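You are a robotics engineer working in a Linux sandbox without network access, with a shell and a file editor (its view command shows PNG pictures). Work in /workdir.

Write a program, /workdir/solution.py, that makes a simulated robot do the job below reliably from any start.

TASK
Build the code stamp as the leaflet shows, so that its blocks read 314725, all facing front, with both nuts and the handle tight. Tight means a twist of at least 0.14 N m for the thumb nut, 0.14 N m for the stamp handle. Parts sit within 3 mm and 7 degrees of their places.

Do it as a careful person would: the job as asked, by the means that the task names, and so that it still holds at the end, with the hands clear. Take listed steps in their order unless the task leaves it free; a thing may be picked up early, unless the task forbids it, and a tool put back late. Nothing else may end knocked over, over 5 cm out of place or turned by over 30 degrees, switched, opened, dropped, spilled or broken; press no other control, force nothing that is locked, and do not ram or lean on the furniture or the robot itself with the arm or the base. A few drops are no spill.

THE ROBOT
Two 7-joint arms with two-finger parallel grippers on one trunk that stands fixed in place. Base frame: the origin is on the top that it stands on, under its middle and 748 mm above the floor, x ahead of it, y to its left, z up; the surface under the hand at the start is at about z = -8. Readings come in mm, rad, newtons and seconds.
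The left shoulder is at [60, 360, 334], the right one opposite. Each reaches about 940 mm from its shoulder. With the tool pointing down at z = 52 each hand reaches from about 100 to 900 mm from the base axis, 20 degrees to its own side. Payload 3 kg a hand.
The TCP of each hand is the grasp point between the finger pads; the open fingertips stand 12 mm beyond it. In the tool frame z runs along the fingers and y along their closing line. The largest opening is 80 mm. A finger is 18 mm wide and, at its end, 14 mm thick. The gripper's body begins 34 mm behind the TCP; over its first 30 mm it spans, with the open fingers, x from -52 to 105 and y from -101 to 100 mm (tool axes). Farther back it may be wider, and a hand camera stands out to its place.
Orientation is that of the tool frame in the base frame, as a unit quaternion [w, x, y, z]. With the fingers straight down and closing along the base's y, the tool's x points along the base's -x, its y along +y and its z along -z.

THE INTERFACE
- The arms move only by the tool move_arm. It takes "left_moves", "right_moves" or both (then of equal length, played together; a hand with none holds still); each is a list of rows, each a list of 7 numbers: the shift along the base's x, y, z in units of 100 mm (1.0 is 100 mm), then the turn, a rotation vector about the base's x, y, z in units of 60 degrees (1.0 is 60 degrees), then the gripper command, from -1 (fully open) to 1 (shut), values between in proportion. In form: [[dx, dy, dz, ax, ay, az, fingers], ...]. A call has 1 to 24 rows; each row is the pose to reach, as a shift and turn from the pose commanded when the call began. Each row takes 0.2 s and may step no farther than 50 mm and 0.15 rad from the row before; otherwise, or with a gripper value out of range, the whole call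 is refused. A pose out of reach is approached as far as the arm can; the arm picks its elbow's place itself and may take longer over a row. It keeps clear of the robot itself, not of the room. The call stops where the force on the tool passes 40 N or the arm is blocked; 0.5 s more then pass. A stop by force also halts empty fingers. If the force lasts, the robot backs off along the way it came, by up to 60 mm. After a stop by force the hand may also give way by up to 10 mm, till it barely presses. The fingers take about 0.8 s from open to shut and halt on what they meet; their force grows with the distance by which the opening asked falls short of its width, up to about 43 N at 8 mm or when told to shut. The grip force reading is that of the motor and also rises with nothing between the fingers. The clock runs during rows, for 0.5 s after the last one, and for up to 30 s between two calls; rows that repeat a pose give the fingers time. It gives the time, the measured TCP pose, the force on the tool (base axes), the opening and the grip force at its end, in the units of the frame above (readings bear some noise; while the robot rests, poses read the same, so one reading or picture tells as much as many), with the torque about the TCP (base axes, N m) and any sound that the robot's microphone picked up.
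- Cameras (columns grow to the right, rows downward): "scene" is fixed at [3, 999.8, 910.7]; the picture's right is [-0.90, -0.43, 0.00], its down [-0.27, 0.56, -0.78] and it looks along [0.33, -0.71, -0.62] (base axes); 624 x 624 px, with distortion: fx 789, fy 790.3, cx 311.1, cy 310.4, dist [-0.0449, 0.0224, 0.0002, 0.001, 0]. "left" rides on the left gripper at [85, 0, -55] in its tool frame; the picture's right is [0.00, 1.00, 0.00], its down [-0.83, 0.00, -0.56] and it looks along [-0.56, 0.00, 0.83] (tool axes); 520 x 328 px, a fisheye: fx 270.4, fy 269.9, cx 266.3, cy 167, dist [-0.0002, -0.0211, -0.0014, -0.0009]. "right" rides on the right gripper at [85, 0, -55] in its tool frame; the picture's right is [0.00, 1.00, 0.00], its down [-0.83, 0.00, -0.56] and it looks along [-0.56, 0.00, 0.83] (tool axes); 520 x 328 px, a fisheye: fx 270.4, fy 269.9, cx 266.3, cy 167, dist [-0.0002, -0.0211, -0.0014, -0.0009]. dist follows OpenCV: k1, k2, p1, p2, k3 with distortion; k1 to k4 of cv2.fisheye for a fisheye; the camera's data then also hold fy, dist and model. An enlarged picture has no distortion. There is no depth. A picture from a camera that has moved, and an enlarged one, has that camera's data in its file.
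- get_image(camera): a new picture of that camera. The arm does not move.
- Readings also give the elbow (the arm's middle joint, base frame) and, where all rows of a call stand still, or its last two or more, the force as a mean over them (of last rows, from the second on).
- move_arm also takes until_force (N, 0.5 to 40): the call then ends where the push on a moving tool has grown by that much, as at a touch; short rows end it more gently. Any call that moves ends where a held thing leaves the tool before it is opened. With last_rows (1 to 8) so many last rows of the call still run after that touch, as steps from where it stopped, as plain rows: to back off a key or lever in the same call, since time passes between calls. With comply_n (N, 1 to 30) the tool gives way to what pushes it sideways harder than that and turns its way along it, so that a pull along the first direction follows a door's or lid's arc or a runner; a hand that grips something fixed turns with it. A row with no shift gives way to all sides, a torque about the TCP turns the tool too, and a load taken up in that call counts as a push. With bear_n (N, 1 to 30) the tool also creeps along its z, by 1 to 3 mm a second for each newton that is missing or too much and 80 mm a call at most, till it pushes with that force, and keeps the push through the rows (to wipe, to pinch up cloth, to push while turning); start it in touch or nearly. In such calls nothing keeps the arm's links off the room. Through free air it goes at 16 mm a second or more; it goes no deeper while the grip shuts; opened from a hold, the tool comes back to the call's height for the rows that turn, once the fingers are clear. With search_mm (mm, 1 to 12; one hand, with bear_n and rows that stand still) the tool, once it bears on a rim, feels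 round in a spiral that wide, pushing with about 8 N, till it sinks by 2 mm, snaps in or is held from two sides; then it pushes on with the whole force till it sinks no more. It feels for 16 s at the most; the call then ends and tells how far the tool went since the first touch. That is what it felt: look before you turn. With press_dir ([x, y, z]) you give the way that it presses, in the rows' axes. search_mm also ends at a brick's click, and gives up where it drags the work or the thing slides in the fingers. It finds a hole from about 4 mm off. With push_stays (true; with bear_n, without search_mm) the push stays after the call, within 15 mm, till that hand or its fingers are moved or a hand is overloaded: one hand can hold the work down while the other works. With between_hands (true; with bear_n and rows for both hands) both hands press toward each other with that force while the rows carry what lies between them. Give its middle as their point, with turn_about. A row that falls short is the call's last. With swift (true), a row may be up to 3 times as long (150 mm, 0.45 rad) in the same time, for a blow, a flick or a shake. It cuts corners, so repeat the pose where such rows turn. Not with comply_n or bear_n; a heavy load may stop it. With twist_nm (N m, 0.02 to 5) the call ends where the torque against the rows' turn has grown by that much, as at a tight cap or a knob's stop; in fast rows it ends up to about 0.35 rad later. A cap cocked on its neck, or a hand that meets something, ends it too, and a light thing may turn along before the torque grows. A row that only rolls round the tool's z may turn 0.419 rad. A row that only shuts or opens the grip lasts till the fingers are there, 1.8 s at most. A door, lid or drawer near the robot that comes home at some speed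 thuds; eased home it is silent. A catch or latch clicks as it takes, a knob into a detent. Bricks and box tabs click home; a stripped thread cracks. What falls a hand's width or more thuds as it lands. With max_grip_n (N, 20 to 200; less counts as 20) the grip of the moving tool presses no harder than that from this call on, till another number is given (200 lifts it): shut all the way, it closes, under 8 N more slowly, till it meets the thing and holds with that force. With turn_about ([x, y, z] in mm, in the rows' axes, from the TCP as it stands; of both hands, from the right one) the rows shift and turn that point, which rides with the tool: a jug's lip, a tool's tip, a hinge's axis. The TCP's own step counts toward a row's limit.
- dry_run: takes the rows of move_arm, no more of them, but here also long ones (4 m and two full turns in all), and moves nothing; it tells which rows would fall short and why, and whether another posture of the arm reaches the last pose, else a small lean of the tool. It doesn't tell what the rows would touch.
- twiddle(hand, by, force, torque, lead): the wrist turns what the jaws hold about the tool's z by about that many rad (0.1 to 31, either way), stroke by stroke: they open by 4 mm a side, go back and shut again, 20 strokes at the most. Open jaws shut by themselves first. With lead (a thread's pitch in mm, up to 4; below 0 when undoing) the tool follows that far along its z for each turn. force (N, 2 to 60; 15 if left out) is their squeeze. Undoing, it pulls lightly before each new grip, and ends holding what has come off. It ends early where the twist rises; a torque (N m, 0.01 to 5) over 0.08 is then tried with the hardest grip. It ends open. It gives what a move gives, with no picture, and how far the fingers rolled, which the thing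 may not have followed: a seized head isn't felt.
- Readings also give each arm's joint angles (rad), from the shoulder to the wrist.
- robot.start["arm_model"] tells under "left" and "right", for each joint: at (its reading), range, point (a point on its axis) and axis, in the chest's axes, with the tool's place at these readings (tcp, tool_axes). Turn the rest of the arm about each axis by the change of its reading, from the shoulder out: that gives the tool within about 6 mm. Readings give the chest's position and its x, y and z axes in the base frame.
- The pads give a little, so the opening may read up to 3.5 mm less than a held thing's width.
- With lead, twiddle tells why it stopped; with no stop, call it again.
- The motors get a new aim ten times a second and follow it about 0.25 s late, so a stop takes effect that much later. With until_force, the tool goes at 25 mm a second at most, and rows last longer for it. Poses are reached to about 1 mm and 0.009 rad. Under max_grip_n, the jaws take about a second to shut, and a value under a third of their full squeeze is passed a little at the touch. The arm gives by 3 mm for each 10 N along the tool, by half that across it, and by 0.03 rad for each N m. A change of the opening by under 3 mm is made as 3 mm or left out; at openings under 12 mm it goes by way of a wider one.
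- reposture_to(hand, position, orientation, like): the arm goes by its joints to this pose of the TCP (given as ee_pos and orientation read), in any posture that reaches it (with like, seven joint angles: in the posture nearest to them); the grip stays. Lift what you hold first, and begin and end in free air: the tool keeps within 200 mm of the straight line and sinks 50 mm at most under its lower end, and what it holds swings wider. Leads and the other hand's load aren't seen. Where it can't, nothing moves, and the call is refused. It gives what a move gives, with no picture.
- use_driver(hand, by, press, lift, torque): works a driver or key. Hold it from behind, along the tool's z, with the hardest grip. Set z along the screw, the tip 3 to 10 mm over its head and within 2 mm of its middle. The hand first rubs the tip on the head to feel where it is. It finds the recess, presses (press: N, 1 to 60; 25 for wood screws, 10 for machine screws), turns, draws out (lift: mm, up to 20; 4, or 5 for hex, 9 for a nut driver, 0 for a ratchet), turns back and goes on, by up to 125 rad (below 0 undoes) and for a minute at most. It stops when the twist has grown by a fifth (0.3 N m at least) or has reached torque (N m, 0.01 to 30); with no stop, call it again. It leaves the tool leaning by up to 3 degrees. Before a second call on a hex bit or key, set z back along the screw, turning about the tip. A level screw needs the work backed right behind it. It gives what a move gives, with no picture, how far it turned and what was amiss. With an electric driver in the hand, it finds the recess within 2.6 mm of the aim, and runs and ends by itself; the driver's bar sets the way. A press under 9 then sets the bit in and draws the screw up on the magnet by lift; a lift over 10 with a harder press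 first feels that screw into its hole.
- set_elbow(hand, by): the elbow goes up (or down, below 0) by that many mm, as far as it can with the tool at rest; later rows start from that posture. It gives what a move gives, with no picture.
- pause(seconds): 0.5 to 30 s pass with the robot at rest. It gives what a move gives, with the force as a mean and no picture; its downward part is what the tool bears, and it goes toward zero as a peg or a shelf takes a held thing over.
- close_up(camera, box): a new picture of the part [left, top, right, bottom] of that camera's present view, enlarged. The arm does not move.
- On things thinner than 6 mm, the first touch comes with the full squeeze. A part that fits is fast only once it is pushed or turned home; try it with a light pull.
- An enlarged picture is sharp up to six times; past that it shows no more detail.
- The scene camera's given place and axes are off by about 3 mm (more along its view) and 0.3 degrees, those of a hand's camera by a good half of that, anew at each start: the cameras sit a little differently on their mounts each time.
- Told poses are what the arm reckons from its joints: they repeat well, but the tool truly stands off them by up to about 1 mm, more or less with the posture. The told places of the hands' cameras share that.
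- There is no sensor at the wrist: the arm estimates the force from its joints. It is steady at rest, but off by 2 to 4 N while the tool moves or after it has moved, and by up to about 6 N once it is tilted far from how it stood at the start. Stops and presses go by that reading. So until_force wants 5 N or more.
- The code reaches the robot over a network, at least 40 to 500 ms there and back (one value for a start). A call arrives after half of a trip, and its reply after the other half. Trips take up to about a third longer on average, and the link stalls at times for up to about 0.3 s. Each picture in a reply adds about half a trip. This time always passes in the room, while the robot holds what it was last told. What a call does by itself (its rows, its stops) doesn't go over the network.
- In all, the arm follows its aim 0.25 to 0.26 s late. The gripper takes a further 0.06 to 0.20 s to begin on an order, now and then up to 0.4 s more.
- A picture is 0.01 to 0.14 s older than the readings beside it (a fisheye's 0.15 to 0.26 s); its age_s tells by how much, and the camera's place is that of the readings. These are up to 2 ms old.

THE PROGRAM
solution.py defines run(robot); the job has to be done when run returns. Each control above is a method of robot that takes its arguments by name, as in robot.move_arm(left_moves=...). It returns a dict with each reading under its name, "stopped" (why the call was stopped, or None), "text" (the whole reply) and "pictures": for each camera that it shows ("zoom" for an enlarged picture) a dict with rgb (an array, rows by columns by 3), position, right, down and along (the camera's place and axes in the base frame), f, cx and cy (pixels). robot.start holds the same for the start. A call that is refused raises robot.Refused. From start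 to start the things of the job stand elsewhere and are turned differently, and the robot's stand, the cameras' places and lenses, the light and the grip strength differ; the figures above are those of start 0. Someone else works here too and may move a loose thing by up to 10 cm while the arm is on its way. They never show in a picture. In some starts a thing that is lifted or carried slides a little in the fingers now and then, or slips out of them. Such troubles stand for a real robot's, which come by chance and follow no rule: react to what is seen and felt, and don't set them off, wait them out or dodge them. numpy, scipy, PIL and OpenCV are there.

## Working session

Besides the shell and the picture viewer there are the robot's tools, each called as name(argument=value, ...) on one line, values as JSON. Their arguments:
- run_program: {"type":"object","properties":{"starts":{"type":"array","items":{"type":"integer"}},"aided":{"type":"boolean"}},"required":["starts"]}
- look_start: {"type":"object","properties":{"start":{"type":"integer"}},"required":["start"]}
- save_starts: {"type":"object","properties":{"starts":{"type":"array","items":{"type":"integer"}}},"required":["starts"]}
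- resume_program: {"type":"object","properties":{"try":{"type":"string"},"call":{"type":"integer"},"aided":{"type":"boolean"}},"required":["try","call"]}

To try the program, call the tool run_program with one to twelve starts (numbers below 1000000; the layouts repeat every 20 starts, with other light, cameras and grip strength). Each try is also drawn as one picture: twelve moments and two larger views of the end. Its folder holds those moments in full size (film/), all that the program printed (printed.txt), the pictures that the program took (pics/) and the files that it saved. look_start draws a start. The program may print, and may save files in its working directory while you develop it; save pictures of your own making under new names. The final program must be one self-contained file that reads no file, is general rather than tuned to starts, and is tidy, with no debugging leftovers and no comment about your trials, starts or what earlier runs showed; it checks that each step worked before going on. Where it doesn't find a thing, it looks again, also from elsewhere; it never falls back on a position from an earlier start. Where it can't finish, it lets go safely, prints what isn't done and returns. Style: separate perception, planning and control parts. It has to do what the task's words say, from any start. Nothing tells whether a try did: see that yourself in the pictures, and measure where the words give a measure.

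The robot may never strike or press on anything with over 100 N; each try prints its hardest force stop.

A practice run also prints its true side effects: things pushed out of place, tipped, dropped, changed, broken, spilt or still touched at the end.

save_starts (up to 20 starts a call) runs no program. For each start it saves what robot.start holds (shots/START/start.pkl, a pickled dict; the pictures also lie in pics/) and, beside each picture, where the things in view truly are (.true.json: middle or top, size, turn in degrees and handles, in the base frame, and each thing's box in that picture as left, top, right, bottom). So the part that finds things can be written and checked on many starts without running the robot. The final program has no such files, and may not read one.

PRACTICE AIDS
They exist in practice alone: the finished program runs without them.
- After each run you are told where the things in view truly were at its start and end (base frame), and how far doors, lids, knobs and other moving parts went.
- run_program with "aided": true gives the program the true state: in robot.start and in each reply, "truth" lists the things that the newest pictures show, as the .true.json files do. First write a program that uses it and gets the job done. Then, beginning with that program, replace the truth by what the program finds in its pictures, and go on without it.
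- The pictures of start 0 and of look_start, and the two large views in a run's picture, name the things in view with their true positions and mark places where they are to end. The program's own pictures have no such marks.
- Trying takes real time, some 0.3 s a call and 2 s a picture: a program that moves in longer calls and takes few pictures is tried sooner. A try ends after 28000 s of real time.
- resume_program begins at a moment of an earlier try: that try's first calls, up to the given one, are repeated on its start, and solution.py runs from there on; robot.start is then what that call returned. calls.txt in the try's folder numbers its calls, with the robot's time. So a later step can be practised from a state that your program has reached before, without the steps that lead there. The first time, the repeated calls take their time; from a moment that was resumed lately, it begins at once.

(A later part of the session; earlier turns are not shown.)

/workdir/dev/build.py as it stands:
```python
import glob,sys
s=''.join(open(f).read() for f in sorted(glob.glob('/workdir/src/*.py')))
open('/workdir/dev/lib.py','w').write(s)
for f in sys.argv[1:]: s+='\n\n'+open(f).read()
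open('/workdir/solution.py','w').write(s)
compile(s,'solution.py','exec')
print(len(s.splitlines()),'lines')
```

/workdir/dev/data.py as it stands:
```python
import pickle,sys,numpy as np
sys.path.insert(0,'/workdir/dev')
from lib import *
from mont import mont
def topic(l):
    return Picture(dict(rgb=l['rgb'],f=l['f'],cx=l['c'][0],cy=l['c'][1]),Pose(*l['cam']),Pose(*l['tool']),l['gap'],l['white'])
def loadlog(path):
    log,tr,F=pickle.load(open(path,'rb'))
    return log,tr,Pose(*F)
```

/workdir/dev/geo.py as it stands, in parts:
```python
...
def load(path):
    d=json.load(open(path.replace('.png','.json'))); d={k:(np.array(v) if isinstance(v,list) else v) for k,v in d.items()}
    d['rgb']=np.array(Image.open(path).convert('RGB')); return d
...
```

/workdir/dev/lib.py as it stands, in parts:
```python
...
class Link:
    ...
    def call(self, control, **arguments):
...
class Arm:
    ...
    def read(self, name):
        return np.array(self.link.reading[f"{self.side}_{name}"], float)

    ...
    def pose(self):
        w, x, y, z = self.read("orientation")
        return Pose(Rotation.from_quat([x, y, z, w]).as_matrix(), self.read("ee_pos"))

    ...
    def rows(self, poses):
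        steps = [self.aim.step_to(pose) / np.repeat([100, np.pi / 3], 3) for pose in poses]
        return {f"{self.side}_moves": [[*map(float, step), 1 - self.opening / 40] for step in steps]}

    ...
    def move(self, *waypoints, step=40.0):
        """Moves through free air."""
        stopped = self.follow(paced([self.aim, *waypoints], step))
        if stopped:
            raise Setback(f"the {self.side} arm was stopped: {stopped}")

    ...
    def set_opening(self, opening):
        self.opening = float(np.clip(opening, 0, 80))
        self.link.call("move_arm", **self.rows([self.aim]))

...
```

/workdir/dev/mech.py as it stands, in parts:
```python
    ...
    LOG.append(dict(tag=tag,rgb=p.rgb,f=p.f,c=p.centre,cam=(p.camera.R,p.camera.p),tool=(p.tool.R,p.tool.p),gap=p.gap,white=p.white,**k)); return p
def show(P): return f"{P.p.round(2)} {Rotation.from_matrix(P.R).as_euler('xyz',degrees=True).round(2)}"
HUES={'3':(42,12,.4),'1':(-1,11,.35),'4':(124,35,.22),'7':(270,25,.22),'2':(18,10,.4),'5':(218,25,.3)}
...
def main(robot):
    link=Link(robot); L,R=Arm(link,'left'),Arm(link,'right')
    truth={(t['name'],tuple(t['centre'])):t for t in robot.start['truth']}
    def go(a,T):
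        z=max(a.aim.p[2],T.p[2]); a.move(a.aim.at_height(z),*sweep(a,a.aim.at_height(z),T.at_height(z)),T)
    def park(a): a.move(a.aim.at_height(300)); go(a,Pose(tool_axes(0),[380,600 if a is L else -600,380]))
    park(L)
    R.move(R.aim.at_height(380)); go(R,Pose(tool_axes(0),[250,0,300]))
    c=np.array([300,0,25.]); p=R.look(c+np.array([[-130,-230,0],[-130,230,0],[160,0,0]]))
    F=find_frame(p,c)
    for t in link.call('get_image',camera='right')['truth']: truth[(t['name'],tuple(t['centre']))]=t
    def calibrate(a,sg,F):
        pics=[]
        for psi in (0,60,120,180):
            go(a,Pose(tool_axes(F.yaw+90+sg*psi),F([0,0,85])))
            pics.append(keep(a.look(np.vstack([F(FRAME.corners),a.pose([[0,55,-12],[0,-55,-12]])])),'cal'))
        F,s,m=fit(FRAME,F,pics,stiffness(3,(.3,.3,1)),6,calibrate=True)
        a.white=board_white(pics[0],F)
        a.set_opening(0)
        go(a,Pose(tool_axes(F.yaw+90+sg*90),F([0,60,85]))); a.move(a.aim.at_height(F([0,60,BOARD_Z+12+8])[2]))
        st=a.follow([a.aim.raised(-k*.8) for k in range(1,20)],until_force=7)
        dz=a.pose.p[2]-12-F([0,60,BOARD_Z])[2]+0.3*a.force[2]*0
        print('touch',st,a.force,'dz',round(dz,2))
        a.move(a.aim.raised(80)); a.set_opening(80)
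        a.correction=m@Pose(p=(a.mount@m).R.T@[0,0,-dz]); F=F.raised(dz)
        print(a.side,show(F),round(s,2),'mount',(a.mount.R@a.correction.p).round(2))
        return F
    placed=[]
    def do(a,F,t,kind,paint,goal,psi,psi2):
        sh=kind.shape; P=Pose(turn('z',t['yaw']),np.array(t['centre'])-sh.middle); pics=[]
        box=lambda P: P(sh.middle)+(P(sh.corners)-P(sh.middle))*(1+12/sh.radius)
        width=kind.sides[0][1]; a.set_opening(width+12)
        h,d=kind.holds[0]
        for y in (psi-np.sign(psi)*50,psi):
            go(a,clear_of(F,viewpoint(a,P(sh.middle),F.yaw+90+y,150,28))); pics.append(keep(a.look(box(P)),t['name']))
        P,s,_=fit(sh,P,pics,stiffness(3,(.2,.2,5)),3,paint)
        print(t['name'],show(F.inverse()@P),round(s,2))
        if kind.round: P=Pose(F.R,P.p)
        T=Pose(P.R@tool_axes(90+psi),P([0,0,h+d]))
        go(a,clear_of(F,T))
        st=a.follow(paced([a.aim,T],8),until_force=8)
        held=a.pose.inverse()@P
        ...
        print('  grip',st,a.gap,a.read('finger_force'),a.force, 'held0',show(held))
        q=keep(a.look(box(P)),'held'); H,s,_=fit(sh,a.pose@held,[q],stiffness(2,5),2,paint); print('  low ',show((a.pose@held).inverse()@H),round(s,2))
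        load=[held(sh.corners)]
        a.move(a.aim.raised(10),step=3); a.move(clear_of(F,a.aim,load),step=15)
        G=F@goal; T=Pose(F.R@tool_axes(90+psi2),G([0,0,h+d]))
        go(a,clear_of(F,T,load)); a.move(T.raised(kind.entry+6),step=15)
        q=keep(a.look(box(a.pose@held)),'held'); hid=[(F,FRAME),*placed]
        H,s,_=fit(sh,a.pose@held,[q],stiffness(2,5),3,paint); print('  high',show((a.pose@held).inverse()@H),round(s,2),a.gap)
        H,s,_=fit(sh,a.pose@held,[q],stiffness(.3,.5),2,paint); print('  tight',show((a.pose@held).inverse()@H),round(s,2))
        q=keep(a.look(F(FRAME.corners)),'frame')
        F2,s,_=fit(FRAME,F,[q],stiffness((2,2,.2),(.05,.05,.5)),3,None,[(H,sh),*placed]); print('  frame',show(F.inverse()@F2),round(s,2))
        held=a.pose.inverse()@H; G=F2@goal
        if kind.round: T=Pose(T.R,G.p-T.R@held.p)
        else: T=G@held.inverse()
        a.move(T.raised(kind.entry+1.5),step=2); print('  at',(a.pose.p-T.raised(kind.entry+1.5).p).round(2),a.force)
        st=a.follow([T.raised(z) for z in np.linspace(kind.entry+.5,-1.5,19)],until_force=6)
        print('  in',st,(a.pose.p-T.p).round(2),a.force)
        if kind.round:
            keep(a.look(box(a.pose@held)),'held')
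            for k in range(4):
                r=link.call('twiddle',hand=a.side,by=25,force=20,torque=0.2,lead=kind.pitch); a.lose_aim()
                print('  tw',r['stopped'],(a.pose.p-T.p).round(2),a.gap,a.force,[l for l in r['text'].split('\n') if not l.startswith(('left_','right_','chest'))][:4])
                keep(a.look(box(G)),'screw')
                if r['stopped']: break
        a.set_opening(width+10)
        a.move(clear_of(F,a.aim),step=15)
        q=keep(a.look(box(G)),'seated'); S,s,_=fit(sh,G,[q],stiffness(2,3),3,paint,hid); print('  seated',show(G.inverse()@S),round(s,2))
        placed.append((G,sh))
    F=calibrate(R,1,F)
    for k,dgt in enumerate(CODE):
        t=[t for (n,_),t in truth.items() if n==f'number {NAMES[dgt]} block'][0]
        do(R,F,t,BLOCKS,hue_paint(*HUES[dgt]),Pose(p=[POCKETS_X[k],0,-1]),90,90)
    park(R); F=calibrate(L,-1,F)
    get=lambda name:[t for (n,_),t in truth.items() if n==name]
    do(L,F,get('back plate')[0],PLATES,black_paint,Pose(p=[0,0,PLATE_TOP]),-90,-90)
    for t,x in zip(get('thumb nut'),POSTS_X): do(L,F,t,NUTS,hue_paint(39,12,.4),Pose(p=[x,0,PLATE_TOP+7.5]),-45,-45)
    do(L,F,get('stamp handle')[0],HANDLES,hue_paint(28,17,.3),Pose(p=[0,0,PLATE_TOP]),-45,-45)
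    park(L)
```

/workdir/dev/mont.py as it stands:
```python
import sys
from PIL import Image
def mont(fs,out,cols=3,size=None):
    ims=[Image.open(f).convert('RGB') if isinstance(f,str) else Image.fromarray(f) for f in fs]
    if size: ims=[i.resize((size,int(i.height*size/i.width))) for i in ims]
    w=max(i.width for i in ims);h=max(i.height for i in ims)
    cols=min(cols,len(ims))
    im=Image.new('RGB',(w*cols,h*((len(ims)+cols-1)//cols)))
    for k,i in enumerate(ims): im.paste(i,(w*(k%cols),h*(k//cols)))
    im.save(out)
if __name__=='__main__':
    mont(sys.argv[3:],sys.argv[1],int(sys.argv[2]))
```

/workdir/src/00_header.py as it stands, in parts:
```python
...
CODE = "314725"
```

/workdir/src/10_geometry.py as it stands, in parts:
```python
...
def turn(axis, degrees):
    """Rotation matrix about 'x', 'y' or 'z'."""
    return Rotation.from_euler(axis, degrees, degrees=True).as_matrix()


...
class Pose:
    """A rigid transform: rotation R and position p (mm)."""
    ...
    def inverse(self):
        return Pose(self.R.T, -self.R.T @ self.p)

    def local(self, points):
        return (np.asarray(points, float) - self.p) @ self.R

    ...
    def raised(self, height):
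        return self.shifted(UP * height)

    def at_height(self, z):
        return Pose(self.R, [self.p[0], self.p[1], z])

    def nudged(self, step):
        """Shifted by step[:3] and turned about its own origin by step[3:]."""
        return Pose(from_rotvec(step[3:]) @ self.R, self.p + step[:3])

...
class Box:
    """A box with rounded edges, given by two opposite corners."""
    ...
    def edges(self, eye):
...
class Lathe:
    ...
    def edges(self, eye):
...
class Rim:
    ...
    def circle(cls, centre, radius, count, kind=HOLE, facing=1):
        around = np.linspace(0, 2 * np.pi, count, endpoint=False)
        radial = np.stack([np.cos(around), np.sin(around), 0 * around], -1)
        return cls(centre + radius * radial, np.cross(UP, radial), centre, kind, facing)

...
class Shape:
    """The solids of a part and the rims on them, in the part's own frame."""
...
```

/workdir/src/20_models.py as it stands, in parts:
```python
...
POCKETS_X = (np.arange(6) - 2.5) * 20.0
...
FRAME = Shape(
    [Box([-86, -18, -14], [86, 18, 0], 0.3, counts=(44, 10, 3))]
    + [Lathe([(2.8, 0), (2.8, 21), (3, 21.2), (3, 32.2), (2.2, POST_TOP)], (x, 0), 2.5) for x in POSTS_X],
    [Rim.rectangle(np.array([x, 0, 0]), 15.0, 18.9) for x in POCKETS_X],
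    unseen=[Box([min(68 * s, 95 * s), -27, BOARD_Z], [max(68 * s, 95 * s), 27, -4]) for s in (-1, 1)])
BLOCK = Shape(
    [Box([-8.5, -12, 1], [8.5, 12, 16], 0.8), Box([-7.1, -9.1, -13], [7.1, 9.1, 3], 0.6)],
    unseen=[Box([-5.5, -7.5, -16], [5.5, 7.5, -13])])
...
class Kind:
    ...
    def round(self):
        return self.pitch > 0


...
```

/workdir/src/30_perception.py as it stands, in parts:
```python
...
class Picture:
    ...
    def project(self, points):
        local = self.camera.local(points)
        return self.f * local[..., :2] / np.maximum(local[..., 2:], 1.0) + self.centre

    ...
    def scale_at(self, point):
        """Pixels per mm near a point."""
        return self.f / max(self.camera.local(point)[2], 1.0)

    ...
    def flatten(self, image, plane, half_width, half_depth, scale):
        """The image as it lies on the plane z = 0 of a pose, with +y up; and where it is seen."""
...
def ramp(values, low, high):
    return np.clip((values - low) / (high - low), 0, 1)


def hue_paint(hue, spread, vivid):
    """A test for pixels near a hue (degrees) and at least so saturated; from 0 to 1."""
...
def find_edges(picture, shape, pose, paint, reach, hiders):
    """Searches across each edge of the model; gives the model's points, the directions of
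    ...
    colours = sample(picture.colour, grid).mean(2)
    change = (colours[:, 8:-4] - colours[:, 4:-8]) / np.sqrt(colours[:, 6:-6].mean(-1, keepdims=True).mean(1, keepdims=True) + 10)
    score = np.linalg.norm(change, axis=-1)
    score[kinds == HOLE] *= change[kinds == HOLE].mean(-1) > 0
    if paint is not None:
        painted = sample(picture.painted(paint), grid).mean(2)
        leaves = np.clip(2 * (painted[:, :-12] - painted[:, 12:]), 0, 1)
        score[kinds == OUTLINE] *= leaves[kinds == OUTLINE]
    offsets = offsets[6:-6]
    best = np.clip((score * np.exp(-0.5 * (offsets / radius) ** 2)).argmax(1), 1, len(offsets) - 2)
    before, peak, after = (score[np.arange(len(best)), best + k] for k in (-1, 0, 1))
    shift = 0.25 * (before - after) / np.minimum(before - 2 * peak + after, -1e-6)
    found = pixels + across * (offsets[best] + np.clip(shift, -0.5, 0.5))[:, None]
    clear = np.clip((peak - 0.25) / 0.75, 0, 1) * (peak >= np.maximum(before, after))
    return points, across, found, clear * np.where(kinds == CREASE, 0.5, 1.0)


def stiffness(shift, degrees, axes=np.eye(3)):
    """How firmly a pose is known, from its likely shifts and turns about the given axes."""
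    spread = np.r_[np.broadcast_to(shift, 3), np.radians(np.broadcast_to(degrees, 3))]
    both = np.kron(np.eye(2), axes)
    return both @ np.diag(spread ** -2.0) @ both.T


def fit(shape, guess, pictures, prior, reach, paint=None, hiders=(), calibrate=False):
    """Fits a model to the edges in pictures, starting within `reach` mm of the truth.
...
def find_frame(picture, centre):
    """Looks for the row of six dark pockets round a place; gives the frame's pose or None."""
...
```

View /tmp/m.png

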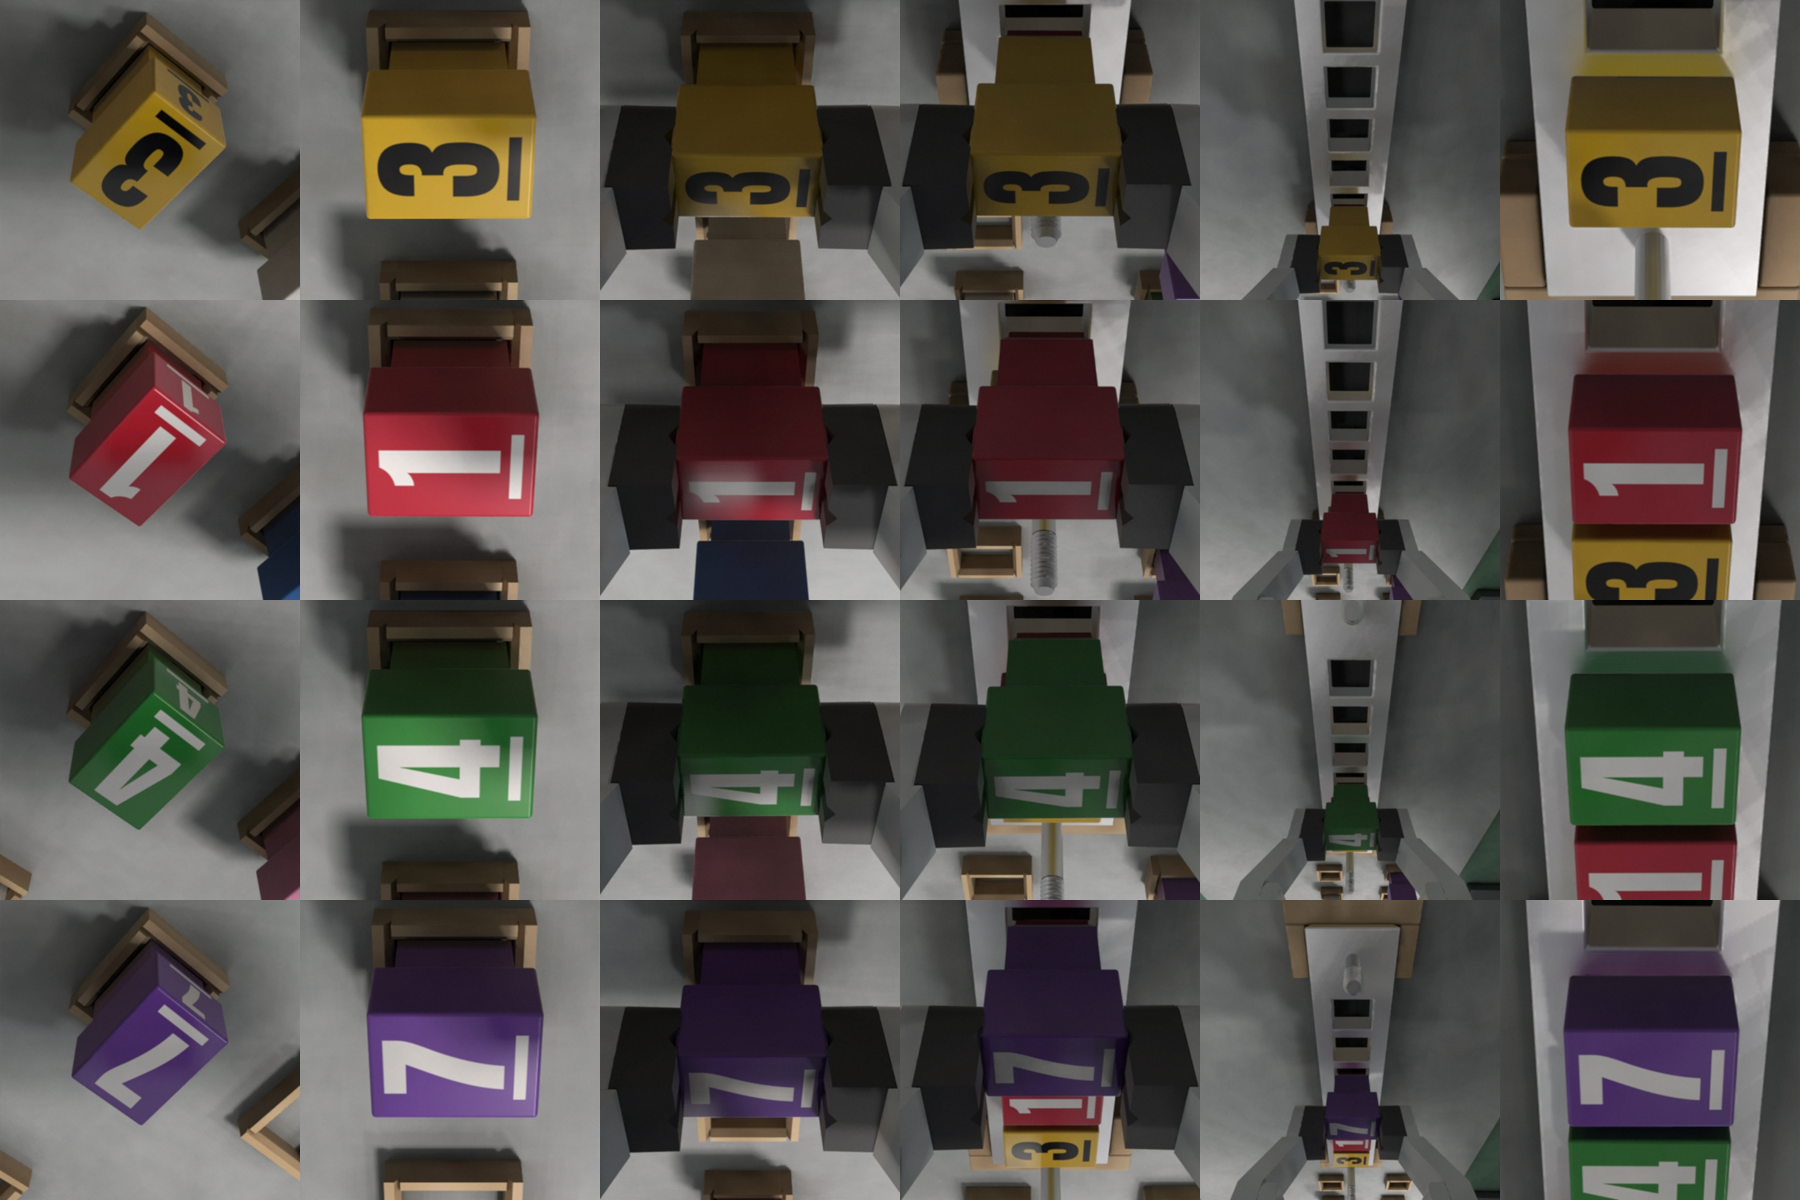

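```bash
cd /workdir && tail -4 runs/011_start10/calls.txt && python3 - <<'E'
s=open('dev/mech.py').read()
s=s.replace("    park(L)\n    R.move(R.aim.at_height(380)); go","    R.set_opening(80); R.move(R.aim.at_height(200)); go")
s=s.replace("        t=[t for (n,_),t in truth.items() if n==f'number","        if k<4: placed.append((F@Pose(p=[POCKETS_X[k],0,-1]),BLOCK)); continue\n        t=[t for (n,_),t in truth.items() if n==f'number")
s=s.replace("for y in (psi-np.sign(psi)*50,psi):","for y in (psi+np.sign(psi)*45,psi):")
s=s.replace("for t in robot.start['truth']}","for t in robot.start.get('truth',[])}")
s=s.replace("F=find_frame(p,c)\n","F=Pose(turn('z',-87.33),[316.2,62.1,23.1])\n")
s=s.replace("    def calibrate(","    for t in link.call('get_image',camera='scene')['truth']: truth[(t['name'],tuple(t['centre']))]=t\n    def calibrate(")
s=s.replace("print('touch',st,","print('touch',bool(st),").replace("print('  in',st,","print('  in',bool(st),")
s=s.replace("H,s,_=fit(sh,a.pose@held,[q],stiffness(.3,.5),2,paint)","H,s,_=max((fit(sh,(a.pose@held).raised(-dz),[q],stiffness((.5,.2,3),(.3,.7,.3),a.pose.R),2,paint) for dz in (0,3,6)),key=lambda r:r[1])")
s=s.replace("def show(P): return f\"{P.p.round(2)} {Rotation.from_matrix(P.R).as_euler('xyz',degrees=True).round(2)}\"","np.set_printoptions(suppress=True)\ndef show(P): return f\"{P.p.round(2)} {Rotation.from_matrix(P.R).as_euler('xyz',degrees=True).round(2)}\"")
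s=s.replace("    def do(a,F,t,kind,paint,goal,psi,psi2):\n","    def do(a,F,t,kind,paint,goal,psi,psi2):\n        F=F\n")
s=s.replace("F,s,m=fit(FRAME,F,pics,stiffness(3,(.3,.3,1)),6,calibrate=True)","F,s,m=fit(FRAME,F,pics,stiffness(3,(.3,.3,1)),6,None,placed,calibrate=True)")
open('dev/mech.py','w').write(s)
E
python3 dev/build.py dev/mech.py
```

```text
132 229.2 s pause
133 229.6 s close_up
134 230.9 s move_arm
135 235.5 s move_arm
968 lines
```

resume_program(try="runs/011_start10", call=133, aided=true)

```text
start 10: the program crashed; ended at 230 s after 0 calls; force stops 0; side effects: none; picture: runs/012_start10/film.png
truly, at the start (base frame, mm): number one block middle [325.0, 313.0, 20.0], turned -87.0 degrees; number two block middle [253.0, 360.0, 20.0], turned -87.0 degrees; number three block middle [329.0, 213.0, 20.0], turned -87.0 degrees; number four block middle [257.0, 260.0, 20.0], turned -87.0 degrees; number five block middle [323.0, 363.0, 20.0], turned -87.0 degrees; number seven block middle [260.0, 210.0, 20.0], turned -87.0 degrees; back plate middle [376.0, -165.0, 24.0], turned -87.0 degrees; thumb nut middle [283.0, -99.0, 12.0], turned -87.0 degrees; thumb nut middle [286.0, -159.0, 12.0], turned -87.0 degrees; stamp handle middle [289.0, -234.0, 40.0], turned -87.0 degrees; leaflet middle [616.0, 76.0, 125.0], turned -87.0 degrees; red t-shirt middle [380.0, 574.0, 29.0], its own corners (two of the hem, then the upper outer ends) [[312.0, 577.0, -3.0], [373.0, 574.0, -2.0], [418.0, 485.0, -1.0], [320.0, 634.0, -3.0]], the middle of its top edge [483.0, 555.0, -2.0], 19% lying open; returns basket middle [389.0, 566.0, 25.0], turned -87.0 degrees; stamp kit board middle [346.0, 64.0, 6.0], turned -87.0 degrees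; number zero block middle [327.0, 263.0, 20.0], turned -87.0 degrees; stamp frame middle [316.0, 62.0, 33.0], turned -87.0 degrees
truly, at the end (base frame, mm): number one block middle [314.0, 93.0, 22.0], turned -87.0 degrees; number two block middle [253.0, 360.0, 20.0], turned -87.0 degrees; number three block middle [314.0, 112.0, 22.0], turned -88.0 degrees; number four block middle [316.0, 72.0, 22.0], turned -87.0 degrees; number five block middle [323.0, 363.0, 20.0], turned -87.0 degrees; number seven block middle [317.0, 53.0, 22.0], turned -87.0 degrees; back plate middle [376.0, -165.0, 24.0], turned -87.0 degrees; thumb nut middle [283.0, -99.0, 12.0], turned -87.0 degrees; thumb nut middle [286.0, -159.0, 12.0], turned -87.0 degrees; stamp handle middle [289.0, -234.0, 40.0], turned -87.0 degrees; stamp frame middle [316.0, 62.0, 33.0], turned -87.0 degrees; stamp kit board middle [346.0, 64.0, 6.0], turned -87.0 degrees; number zero block middle [327.0, 263.0, 20.0], turned -87.0 degrees; number six block middle [255.0, 310.0, 20.0], turned -87.0 degrees; leaflet middle [616.0, 76.0, 125.0], turned -87.0 degrees; red t-shirt middle [380.0, 574.0, 29.0], its own corners (two of the hem, then the upper outer ends) [[312.0, 577.0, -3.0], [373.0, 574.0, -2.0], [418.0, 485.0, -1.0], [320.0, 634.0, -3.0]], the middle of its top edge [483.0, 555.0, -2.0], 19% lying open
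Traceback (most recent call last):
  File "solution.py", line 884, in run
    try: main(robot)
         ~~~~^^^^^^^
  File "solution.py", line 887, in main
    link=Link(robot); L,R=Arm(link,'left'),Arm(link,'right')
                          ~~~^^^^^^^^^^^^^
  File "solution.py", line 802, in __init__
    self.lens = start["pictures"][side]
                ~~~~~~~~~~~~~~~~~^^^^^^
KeyError: 'left'
```

```bash
cd /workdir && cat > dev/resume.py <<'E'
def resumable(robot):
    if robot.start['clock']>0:
        st=dict(robot.start); pics={}
        for c in ('left','right'):
            r=robot.get_image(camera=c); pics[c]=r['pictures'][c]; st.update(r)
        st['pictures']=pics
        st.setdefault('arm_model',{'left':{'point':[[60,360,0]]},'right':{'point':[[60,-360,0]]}})
        robot.start=st
E
sed -i 's/    try: main(robot)/    resumable(robot)\n    try: main(robot)/' dev/mech.py; python3 dev/build.py dev/resume.py dev/mech.py
```

```text
979 lines
```

resume_program(try="runs/011_start10", call=133, aided=true)

```text
start 10: the program crashed; ended at 283 s after 29 calls; force stops 0; side effects: none; picture: runs/013_start10/film.png
truly, at the start (base frame, mm): number one block middle [325.0, 313.0, 20.0], turned -87.0 degrees; number two block middle [253.0, 360.0, 20.0], turned -87.0 degrees; number three block middle [329.0, 213.0, 20.0], turned -87.0 degrees; number four block middle [257.0, 260.0, 20.0], turned -87.0 degrees; number five block middle [323.0, 363.0, 20.0], turned -87.0 degrees; number seven block middle [260.0, 210.0, 20.0], turned -87.0 degrees; back plate middle [376.0, -165.0, 24.0], turned -87.0 degrees; thumb nut middle [283.0, -99.0, 12.0], turned -87.0 degrees; thumb nut middle [286.0, -159.0, 12.0], turned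 -87.0 degrees; stamp handle middle [289.0, -234.0, 40.0], turned -87.0 degrees; leaflet middle [616.0, 76.0, 125.0], turned -87.0 degrees; red t-shirt middle [380.0, 574.0, 29.0], its own corners (two of the hem, then the upper outer ends) [[312.0, 577.0, -3.0], [373.0, 574.0, -2.0], [418.0, 485.0, -1.0], [320.0, 634.0, -3.0]], the middle of its top edge [483.0, 555.0, -2.0], 19% lying open; returns basket middle [389.0, 566.0, 25.0], turned -87.0 degrees; stamp kit board middle [346.0, 64.0, 6.0], turned -87.0 degrees; number zero block middle [327.0, 263.0, 20.0], turned -87.0 degrees; stamp frame middle [316.0, 62.0, 33.0], turned -87.0 degrees
truly, at the end (base frame, mm): number one block middle [314.0, 93.0, 22.0], turned -87.0 degrees; number two block middle [253.0, 360.0, 20.0], turned -87.0 degrees; number three block middle [314.0, 112.0, 22.0], turned -88.0 degrees; number four block middle [316.0, 72.0, 22.0], turned -87.0 degrees; number five block middle [323.0, 363.0, 20.0], turned -87.0 degrees; number seven block middle [317.0, 53.0, 22.0], turned -87.0 degrees; back plate middle [376.0, -165.0, 24.0], turned -87.0 degrees; thumb nut middle [283.0, -99.0, 12.0], turned -87.0 degrees; thumb nut middle [286.0, -159.0, 12.0], turned -87.0 degrees; stamp handle middle [289.0, -234.0, 40.0], turned -87.0 degrees; number six block middle [255.0, 310.0, 20.0], turned -87.0 degrees; number zero block middle [327.0, 263.0, 20.0], turned -87.0 degrees; red t-shirt middle [380.0, 574.0, 29.0], its own corners (two of the hem, then the upper outer ends) [[312.0, 577.0, -3.0], [373.0, 574.0, -2.0], [418.0, 485.0, -1.0], [320.0, 634.0, -3.0]], the middle of its top edge [483.0, 555.0, -2.0], 19% lying open; returns basket middle [389.0, 566.0, 25.0], turned -87.0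 degrees; stamp frame middle [316.0, 62.0, 33.0], turned -87.0 degrees; stamp kit board middle [346.0, 64.0, 6.0], turned -87.0 degrees
touch True [-1.  -2.4  0.6] dz 0.39
right [316.25  62.27  23.12] [ -0.02  -0.08 -87.44] 0.5 mount [-1.72 -0.71 -0.58]
Traceback (most recent call last):
  File "solution.py", line 895, in run
    try: main(robot)
         ~~~~^^^^^^^
  File "solution.py", line 973, in main
    do(R,F,t,BLOCKS,hue_paint(*HUES[dgt]),Pose(p=[POCKETS_X[k],0,-1]),90,90)
    ~~^^^^^^^^^^^^^^^^^^^^^^^^^^^^^^^^^^^^^^^^^^^^^^^^^^^^^^^^^^^^^^^^^^^^^^
  File "solution.py", line 932, in do
    go(a,clear_of(F,viewpoint(a,P(sh.middle),F.yaw+90+y,150,28))); pics.append(keep(a.look(box(P)),t['name']))
    ~~^^^^^^^^^^^^^^^^^^^^^^^^^^^^^^^^^^^^^^^^^^^^^^^^^^^^^^^^^^^
  File "solution.py", line 901, in go
    z=max(a.aim.p[2],T.p[2]); a.move(a.aim.at_height(z),*sweep(a,a.aim.at_height(z),T.at_height(z)),T)
                              ~~~~~~^^^^^^^^^^^^^^^^^^^^^^^^^^^^^^^^^^^^^^^^^^^^^^^^^^^^^^^^^^^^^^^^^^
  File "solution.py", line 850, in move
    raise Setback(f"the {self.side} arm was stopped: {stopped}")
<run_path>.Setback: the right arm was stopped: fell short
```

```bash
cd /workdir && python3 - <<'E'
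s=open('dev/mech.py').read()
s=s.replace("    F=calibrate(R,1,F)\n","    placed+=[(F@Pose(p=[POCKETS_X[k],0,-1]),BLOCK) for k in range(4)]\n")
s=s.replace("for k,dgt in enumerate(CODE):","for k,dgt in enumerate(''):")
s=s.replace("for y in (psi+np.sign(psi)*45,psi):","for y in (-135,-90):")
open('dev/mech.py','w').write(s)
E
python3 dev/build.py dev/resume.py dev/mech.py
```

```text
979 lines
```

resume_program(try="runs/011_start10", call=133, aided=true)

```text
start 10: the program crashed; ended at 315 s after 46 calls; force stops 0; side effects: none; picture: runs/014_start10/film.png
truly, at the start (base frame, mm): number one block middle [325.0, 313.0, 20.0], turned -87.0 degrees; number two block middle [253.0, 360.0, 20.0], turned -87.0 degrees; number three block middle [329.0, 213.0, 20.0], turned -87.0 degrees; number four block middle [257.0, 260.0, 20.0], turned -87.0 degrees; number five block middle [323.0, 363.0, 20.0], turned -87.0 degrees; number seven block middle [260.0, 210.0, 20.0], turned -87.0 degrees; back plate middle [376.0, -165.0, 24.0], turned -87.0 degrees; thumb nut middle [283.0, -99.0, 12.0], turned -87.0 degrees; thumb nut middle [286.0, -159.0, 12.0], turned -87.0 degrees; stamp handle middle [289.0, -234.0, 40.0], turned -87.0 degrees; leaflet middle [616.0, 76.0, 125.0], turned -87.0 degrees; red t-shirt middle [380.0, 574.0, 29.0], its own corners (two of the hem, then the upper outer ends) [[312.0, 577.0, -3.0], [373.0, 574.0, -2.0], [418.0, 485.0, -1.0], [320.0, 634.0, -3.0]], the middle of its top edge [483.0, 555.0, -2.0], 19% lying open; returns basket middle [389.0, 566.0, 25.0], turned -87.0 degrees; stamp kit board middle [346.0, 64.0, 6.0], turned -87.0 degrees; number zero block middle [327.0, 263.0, 20.0], turned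 -87.0 degrees; stamp frame middle [316.0, 62.0, 33.0], turned -87.0 degrees
truly, at the end (base frame, mm): number one block middle [314.0, 93.0, 22.0], turned -87.0 degrees; number two block middle [253.0, 360.0, 20.0], turned -87.0 degrees; number three block middle [314.0, 112.0, 22.0], turned -88.0 degrees; number four block middle [316.0, 72.0, 22.0], turned -87.0 degrees; number five block middle [323.0, 363.0, 20.0], turned -87.0 degrees; number seven block middle [317.0, 53.0, 22.0], turned -87.0 degrees; back plate middle [374.0, -165.0, 24.0], turned -87.0 degrees; thumb nut middle [283.0, -99.0, 12.0], turned -87.0 degrees; thumb nut middle [286.0, -159.0, 12.0], turned -87.0 degrees; stamp handle middle [289.0, -234.0, 40.0], turned -87.0 degrees; stamp frame middle [316.0, 62.0, 33.0], turned -87.0 degrees; stamp kit board middle [346.0, 64.0, 6.0], turned -87.0 degrees; leaflet middle [616.0, 76.0, 125.0], turned -87.0 degrees; number zero block middle [327.0, 263.0, 20.0], turned -87.0 degrees
touch True [-0.8 -1.7  1.1] dz 0.25
left [315.92  62.43  23.37] [  0.03   0.05 -87.3 ] 0.71 mount [ 0.36 -2.1  -0.28]
back plate [230.23  49.52  -0.54] [-0.04  0.01  0.05] 0.67
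  grip None 27.6 21.8 [-0.3 -0.4  0. ] held0 [ 0.01 -0.66  1.94] [ 179.66    0.25 -180.  ]
  low  [ 0.68  0.65 -0.43] [ 0.35  0.6  -0.01] 0.58
Traceback (most recent call last):
  File "solution.py", line 895, in run
    try: main(robot)
         ~~~~^^^^^^^
  File "solution.py", line 976, in main
    do(L,F,get('back plate')[0],PLATES,black_paint,Pose(p=[0,0,PLATE_TOP]),-90,-90)
    ~~^^^^^^^^^^^^^^^^^^^^^^^^^^^^^^^^^^^^^^^^^^^^^^^^^^^^^^^^^^^^^^^^^^^^^^^^^^^^^
  File "solution.py", line 944, in do
    a.move(a.aim.raised(10),step=3); a.move(clear_of(F,a.aim,load),step=15)
                                     ~~~~~~^^^^^^^^^^^^^^^^^^^^^^^^^^^^^^^^
  File "solution.py", line 850, in move
    raise Setback(f"the {self.side} arm was stopped: {stopped}")
<run_path>.Setback: the left arm was stopped: stopped in row 7 (left hand): the held thing left the tool; the commanded pose is now the measured one
```

```bash
cd /workdir
python3 - <<'E'
import sys; sys.path.insert(0,'/workdir/dev')
from data import *
log,tr,F=loadlog('/workdir/runs/009_start5/log.pkl')
HUES={'three':(42,12,.4),'one':(-1,11,.35),'four':(124,35,.22),'seven':(270,25,.22),'two':(18,10,.4),'five':(218,25,.3)}
out=[];tops={}
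def overlay(p,sh,P,paint,hid=()):
    pts,ac,found,clear=find_edges(p,sh,P,paint,.5,hid); px=p.project(P(pts)); im=np.uint8(np.clip(p.colour*2,0,255))
    tol=1.3*max(.25*p.scale_at(P.p),1)
    for a,b,c in zip(px,found,clear):
        cv2.circle(im,tuple(np.int32(a*4)),6,(0,255,0) if c>0 and np.linalg.norm(a-b)<tol else (255,0,255) if c>0 else (255,0,0),-1,cv2.LINE_AA,2)
    return im
for n in HUES:
    ls=[l for l in log if not isinstance(l['tag'],str) and n in l['tag'][0]]; t=ls[0]['tag'][1]
    pics=[topic(l) for l in ls]; paint=hue_paint(*HUES[n])
    P,s,_=fit(BLOCK,Pose(turn('z',t['yaw']),t['centre']),pics,stiffness(3,(.3,.3,5)),3,paint)
    print(n,(F.inverse()@P).p.round(2),round(s,2))
    out+=[overlay(p,BLOCK,P,paint) for p in pics]
    tops[n]=pics[0].flatten(pics[0].colour,P@Pose(p=[0,0,16]),8.5,12,10)[0]
mont(out[:8],'/tmp/m.png',4,440)
mont([np.uint8(np.clip(t*1.7,0,255)) for t in tops.values()],'/tmp/t.png',6)
pickle.dump(tops,open('/workdir/dev/tops.pkl','wb'))
E
```

```text
three [-150.93   18.68   -5.1 ] 0.58
one [-250.61   18.58   -5.  ] 0.59
four [-200.62  -51.44   -4.91] 0.64
seven [-150.88  -51.4    -4.91] 0.62
two [-301.15  -51.54   -5.28] 0.82
five [-280.69   32.35   -5.07] 0.71
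```

View /tmp/m.png

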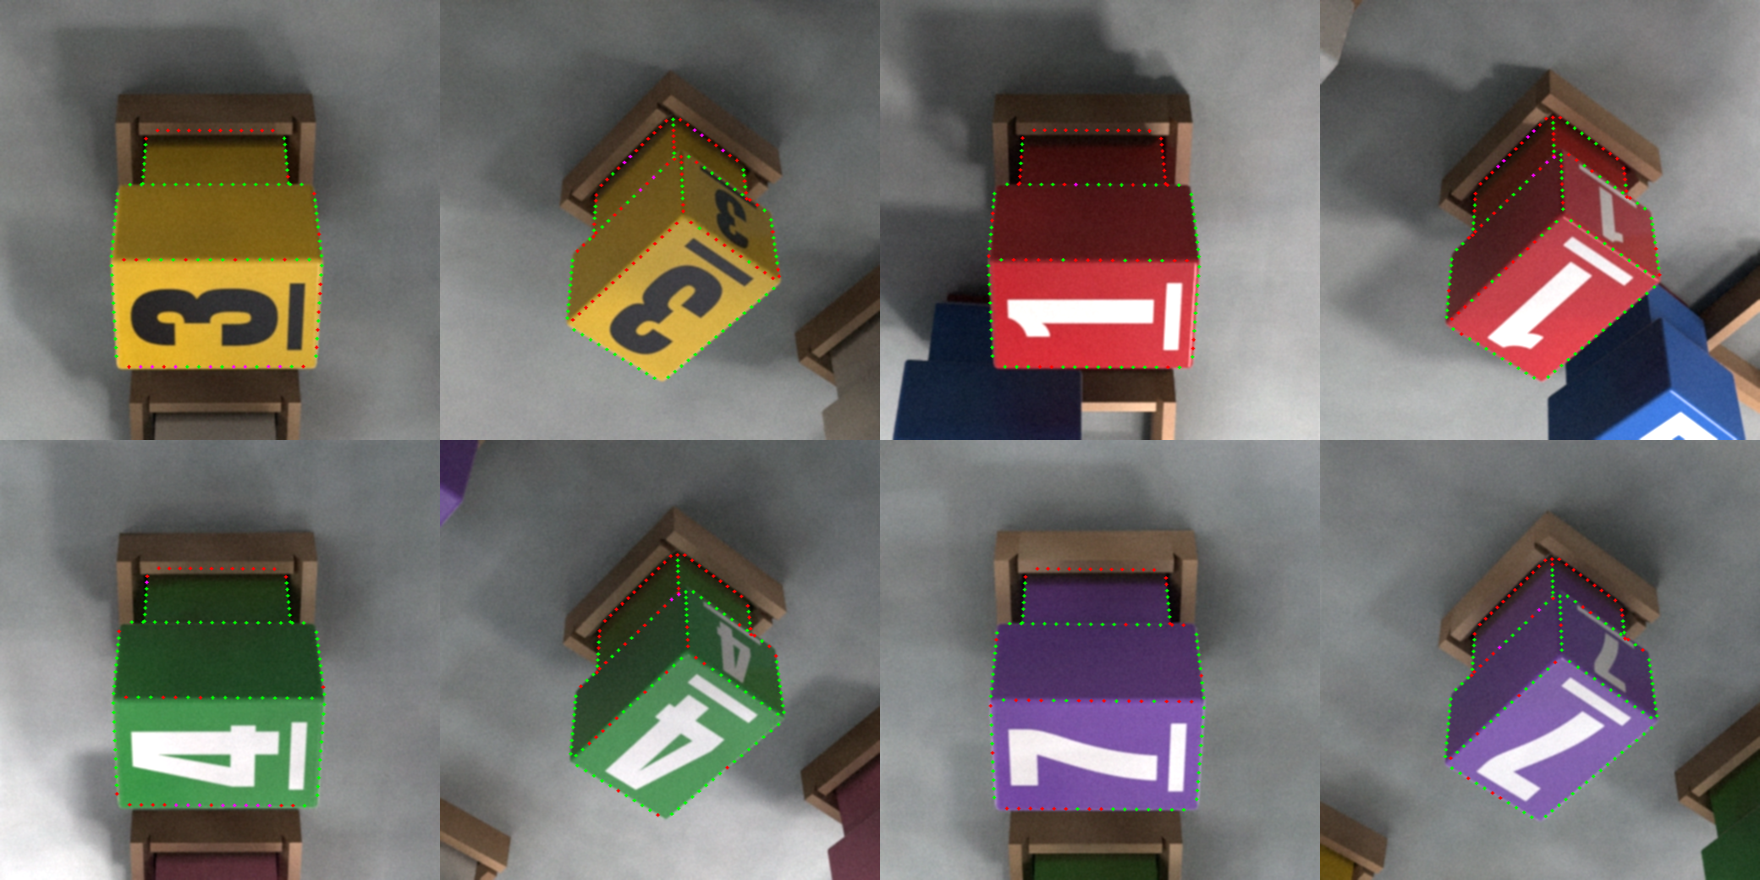

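View /tmp/t.png

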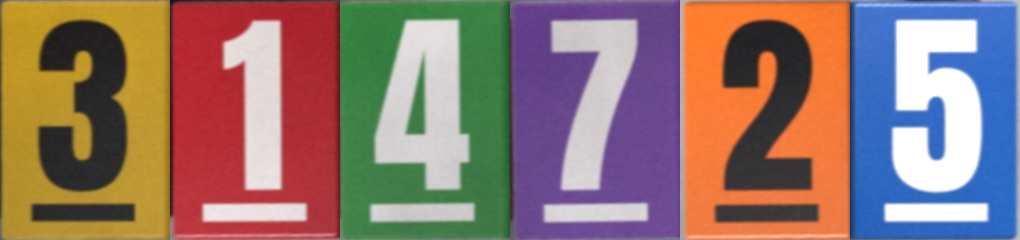

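```bash
cd /workdir && python3 - <<'E'
s=open('src/30_perception.py').read()
old=s[s.index("    offsets = offsets[6:-6]\n"):s.index("    return points, across, found, clear *")]
new='''    offsets = offsets[7:-7]
    before, peak, after = score[:, :-2], score[:, 1:-1], score[:, 2:]
    peak = peak * (peak >= np.maximum(before, after))
    best = np.arange(len(points)), (peak * np.exp(-0.5 * (offsets / radius) ** 2)).argmax(1)
    before, peak, after = before[best], peak[best], after[best]
    shift = 0.25 * (before - after) / np.minimum(before - 2 * peak + after, -1e-6)
    found = pixels + across * (offsets[best[1]] + np.clip(shift, -0.25, 0.25))[:, None]
    clear = ramp(peak, 0.2, 1.0)
'''
s=s.replace(old,new)
open('src/30_perception.py','w').write(s)
E
python3 dev/build.py; cat >> dev/data.py <<'E'
np.set_printoptions(suppress=True,linewidth=160)
def overlay(p,sh,P,paint,hid=(),gain=2):
    pts,ac,found,clear=find_edges(p,sh,P,paint,.5,hid); px=p.project(P(pts)); im=np.uint8(np.clip(p.colour*gain,0,255))
    tol=1.3*max(.25*p.scale_at(P.p),1)
    for a,b,c in zip(px,found,clear):
        cv2.circle(im,tuple(np.int32(a*4)),6,(0,255,0) if c>0 and np.linalg.norm(a-b)<tol else (255,0,255) if c>0 else (255,0,0),-1,cv2.LINE_AA,2)
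    return im
def show(P): return f"{P.p.round(2)} {Rotation.from_matrix(P.R).as_euler('xyz',degrees=True).round(2)}"
def fitshape(make,d,groups,spans=(1.5,1,.7,.5,.5,.5),sig=.5):
    "groups: [pose, pictures, paint, prior, hiders]"
    from scipy.spatial import cKDTree
    d=dict(d); keys=list(d)
    for span in spans:
        sh=make(d); sh2=[make({**d,k:d[k]+.01}) for k in keys]; J=[];r=[];W=[];tol=[]; n=6*len(groups)
        for gi,(P,pics,paint,prior,hid) in enumerate(groups):
            for p in pics:
                X,ac,found,clear=find_edges(p,sh,P,paint,span,hid)
                res=lambda P,X:((p.project(P(X))-found)*ac).sum(1)
                r0=res(P,X); j=np.zeros((len(X),n+len(keys)))
                for k in range(6): j[:,6*gi+k]=(res(P.nudged(np.eye(6)[k]*1e-4),X)-r0)/1e-4
                for k,s2 in enumerate(sh2):
                    X2=s2.edges(P.local(p.camera.p))[0]; dist,ix=cKDTree(X2).query(X); j[:,n+k]=np.where(dist<.1,(res(P,X2[ix])-r0)/.01,0)
                J.append(j);r.append(r0);W.append(clear);tol.append(np.full(len(X),max(.5*span*p.scale_at(P.p),1)))
        J=np.vstack(J);r,W,tol=map(np.concatenate,(r,W,tol)); x=np.zeros(J.shape[1]); pr=np.eye(len(x))/sig**2
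        for gi,g in enumerate(groups): pr[6*gi:6*gi+6,6*gi:6*gi+6]=g[3]*10
        for _ in range(8):
            w=W/(1+((r+J@x)/tol)**2)**2; x=-np.linalg.solve(J.T@(J*w[:,None])+pr,J.T@(w*r))
        for gi,g in enumerate(groups): g[0]=g[0].nudged(x[6*gi:6*gi+6])
        for k,key in enumerate(keys): d[key]+=x[n+k]
    print({k:round(float(v),2) for k,v in d.items()},'med',np.median(np.abs(r[W>0])).round(2))
    return d
E
python3 - <<'E'
import sys; sys.path.insert(0,'/workdir/dev')
from data import *
HUES={'three':(42,12,.4),'one':(-1,11,.35),'four':(124,35,.22),'seven':(270,25,.22),'two':(18,10,.4),'five':(218,25,.3)}
def make(d): return Shape([Box([-d['a'],-d['b'],d['zb']],[d['a'],d['b'],16],d['r'],counts=(10,14,9)),Box([-d['sa'],-d['sb'],d['zs']],[d['sa'],d['sb'],3],d['sr'],counts=(8,10,9))],unseen=[Box([-5.5,-7.5,-16],[5.5,7.5,-13])])
d0=dict(a=8.5,b=12,zb=1,r=.6,sa=7.1,sb=9.1,zs=-13,sr=.6)
CR=Shape([Box([-11,-14,-16],[-8,14,-10]),Box([8,-14,-16],[11,14,-10]),Box([-11,-14,-16],[11,-11,-10]),Box([-11,11,-16],[11,14,-10])])
log,tr,F=loadlog('/workdir/runs/009_start5/log.pkl'); G=[]
for n in HUES:
    ls=[l for l in log if not isinstance(l['tag'],str) and n in l['tag'][0]]; t=ls[0]['tag'][1]
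    if len(ls)<2: continue
    pics=[topic(l) for l in ls]; paint=hue_paint(*HUES[n])
    P,s,_=fit(BLOCK,Pose(turn('z',t['yaw']),t['centre']),pics,stiffness(3,(.3,.3,5)),3,paint)
    G.append([P,pics,paint,stiffness(3,(.05,.05,5)),[(P,CR)]])
fitshape(make,d0,G)
log,_,_=loadlog('/workdir/runs/011_start10/log.pkl'); F=Pose(turn('z',-87.33),[316.22,62.06,23.12]); G=[];H=[]
for k,(n,uv) in enumerate(zip(HUES,[(-150,20),(-250,20),(-200,-50),(-150,-50)])):
    pics=[topic(l) for l in log[4+6*k:10+6*k]]; paint=hue_paint(*HUES[n])
    P,s,_=fit(BLOCK,F@Pose(p=[*uv,-2.5]),pics[:2],stiffness(3,(.3,.3,5)),3,paint)
    G.append([P,pics[:2],paint,stiffness(3,(.05,.05,5)),[(P,CR)]])
    P2=(pics[3].tool@pics[2].tool.inverse()@P).raised(-4.2*(k==3))
    P2,s,_=fit(BLOCK,P2,[pics[3]],stiffness(.5,.3),2,paint)
    H.append([P2,[pics[3]],paint,stiffness((.05,.05,1),(.05,.05,.3)),[]])
fitshape(make,d0,G); 
for g in G: print(show(F.inverse()@g[0]))
d=fitshape(make,d0,G+H)
mont([overlay(g[1][0],make(d),g[0],g[2],gain=3) for g in H],'/tmp/m.png',4,480)
tops=pickle.load(open('/workdir/dev/tops.pkl','rb')); rows=[]
for n,t in tops.items():
    edge=np.median(t[20:200,10:25].reshape(-1,3),0); ink=np.linalg.norm(t-edge,axis=-1); ink/=np.percentile(ink,90)
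    small=cv2.resize(np.float32(ink[20:200,25:145]),(12,12),interpolation=cv2.INTER_AREA)
    rows.append([''.join('#' if v>.5 else '.' for v in r) for r in small])
for r in zip(*rows): print('  '.join(r))
E
```

```text
874 lines
{'a': 8.63, 'b': 11.97, 'zb': 0.87, 'r': 0.89, 'sa': 7.18, 'sb': 9.06, 'zs': -13.67, 'sr': 0.31} med 0.65
{'a': 8.37, 'b': 11.93, 'zb': 0.74, 'r': 0.48, 'sa': 7.02, 'sb': 9.07, 'zs': -11.18, 'sr': -0.01} med 0.57
[-149.97   20.4    -2.45] [-0.09 -0.77 -0.17]
[-249.94   20.64   -2.73] [-0.11 -0.22 -0.24]
[-200.09  -49.46   -2.7 ] [-0.02 -0.41 -0.22]
[-149.86  -49.6    -2.11] [ 0.13 -0.08 -0.37]
{'a': 8.38, 'b': 11.93, 'zb': 0.79, 'r': 0.55, 'sa': 7.91, 'sb': 9.09, 'zs': -12.58, 'sr': 1.51} med 0.53
...######...  .....####...  ....#####...  ..########..  ...######...  ..########..
..########..  ...######...  ...######...  ..########..  ..########..  ..########..
.####..###..  ...######...  ...######...  ......####..  ..####.####.  ..###.......
.......###..  .....####...  ...######...  ......###...  ..###..####.  ..#######...
.....#####..  .....####...  ..###.###...  .....####...  ..###..###..  ..########..
.....####...  .....####...  ..###.###...  ....####....  ......####..  ..###..###..
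......####..  .....####...  ..##..###...  ....####....  .....####...  .......####.
.####..###..  .....####...  .###..####..  ....###.....  ....####....  ..###..####.
.####..###..  .....####...  .#########..  ...####.....  ...####.....  ..###..####.
..########..  .....####...  .#########..  ...####.....  ..#########.  ..########..
..#######...  .....####...  ......###...  ...####.....  ..#########.  ...#######..
............  ............  ............  ............  ............  ............
```

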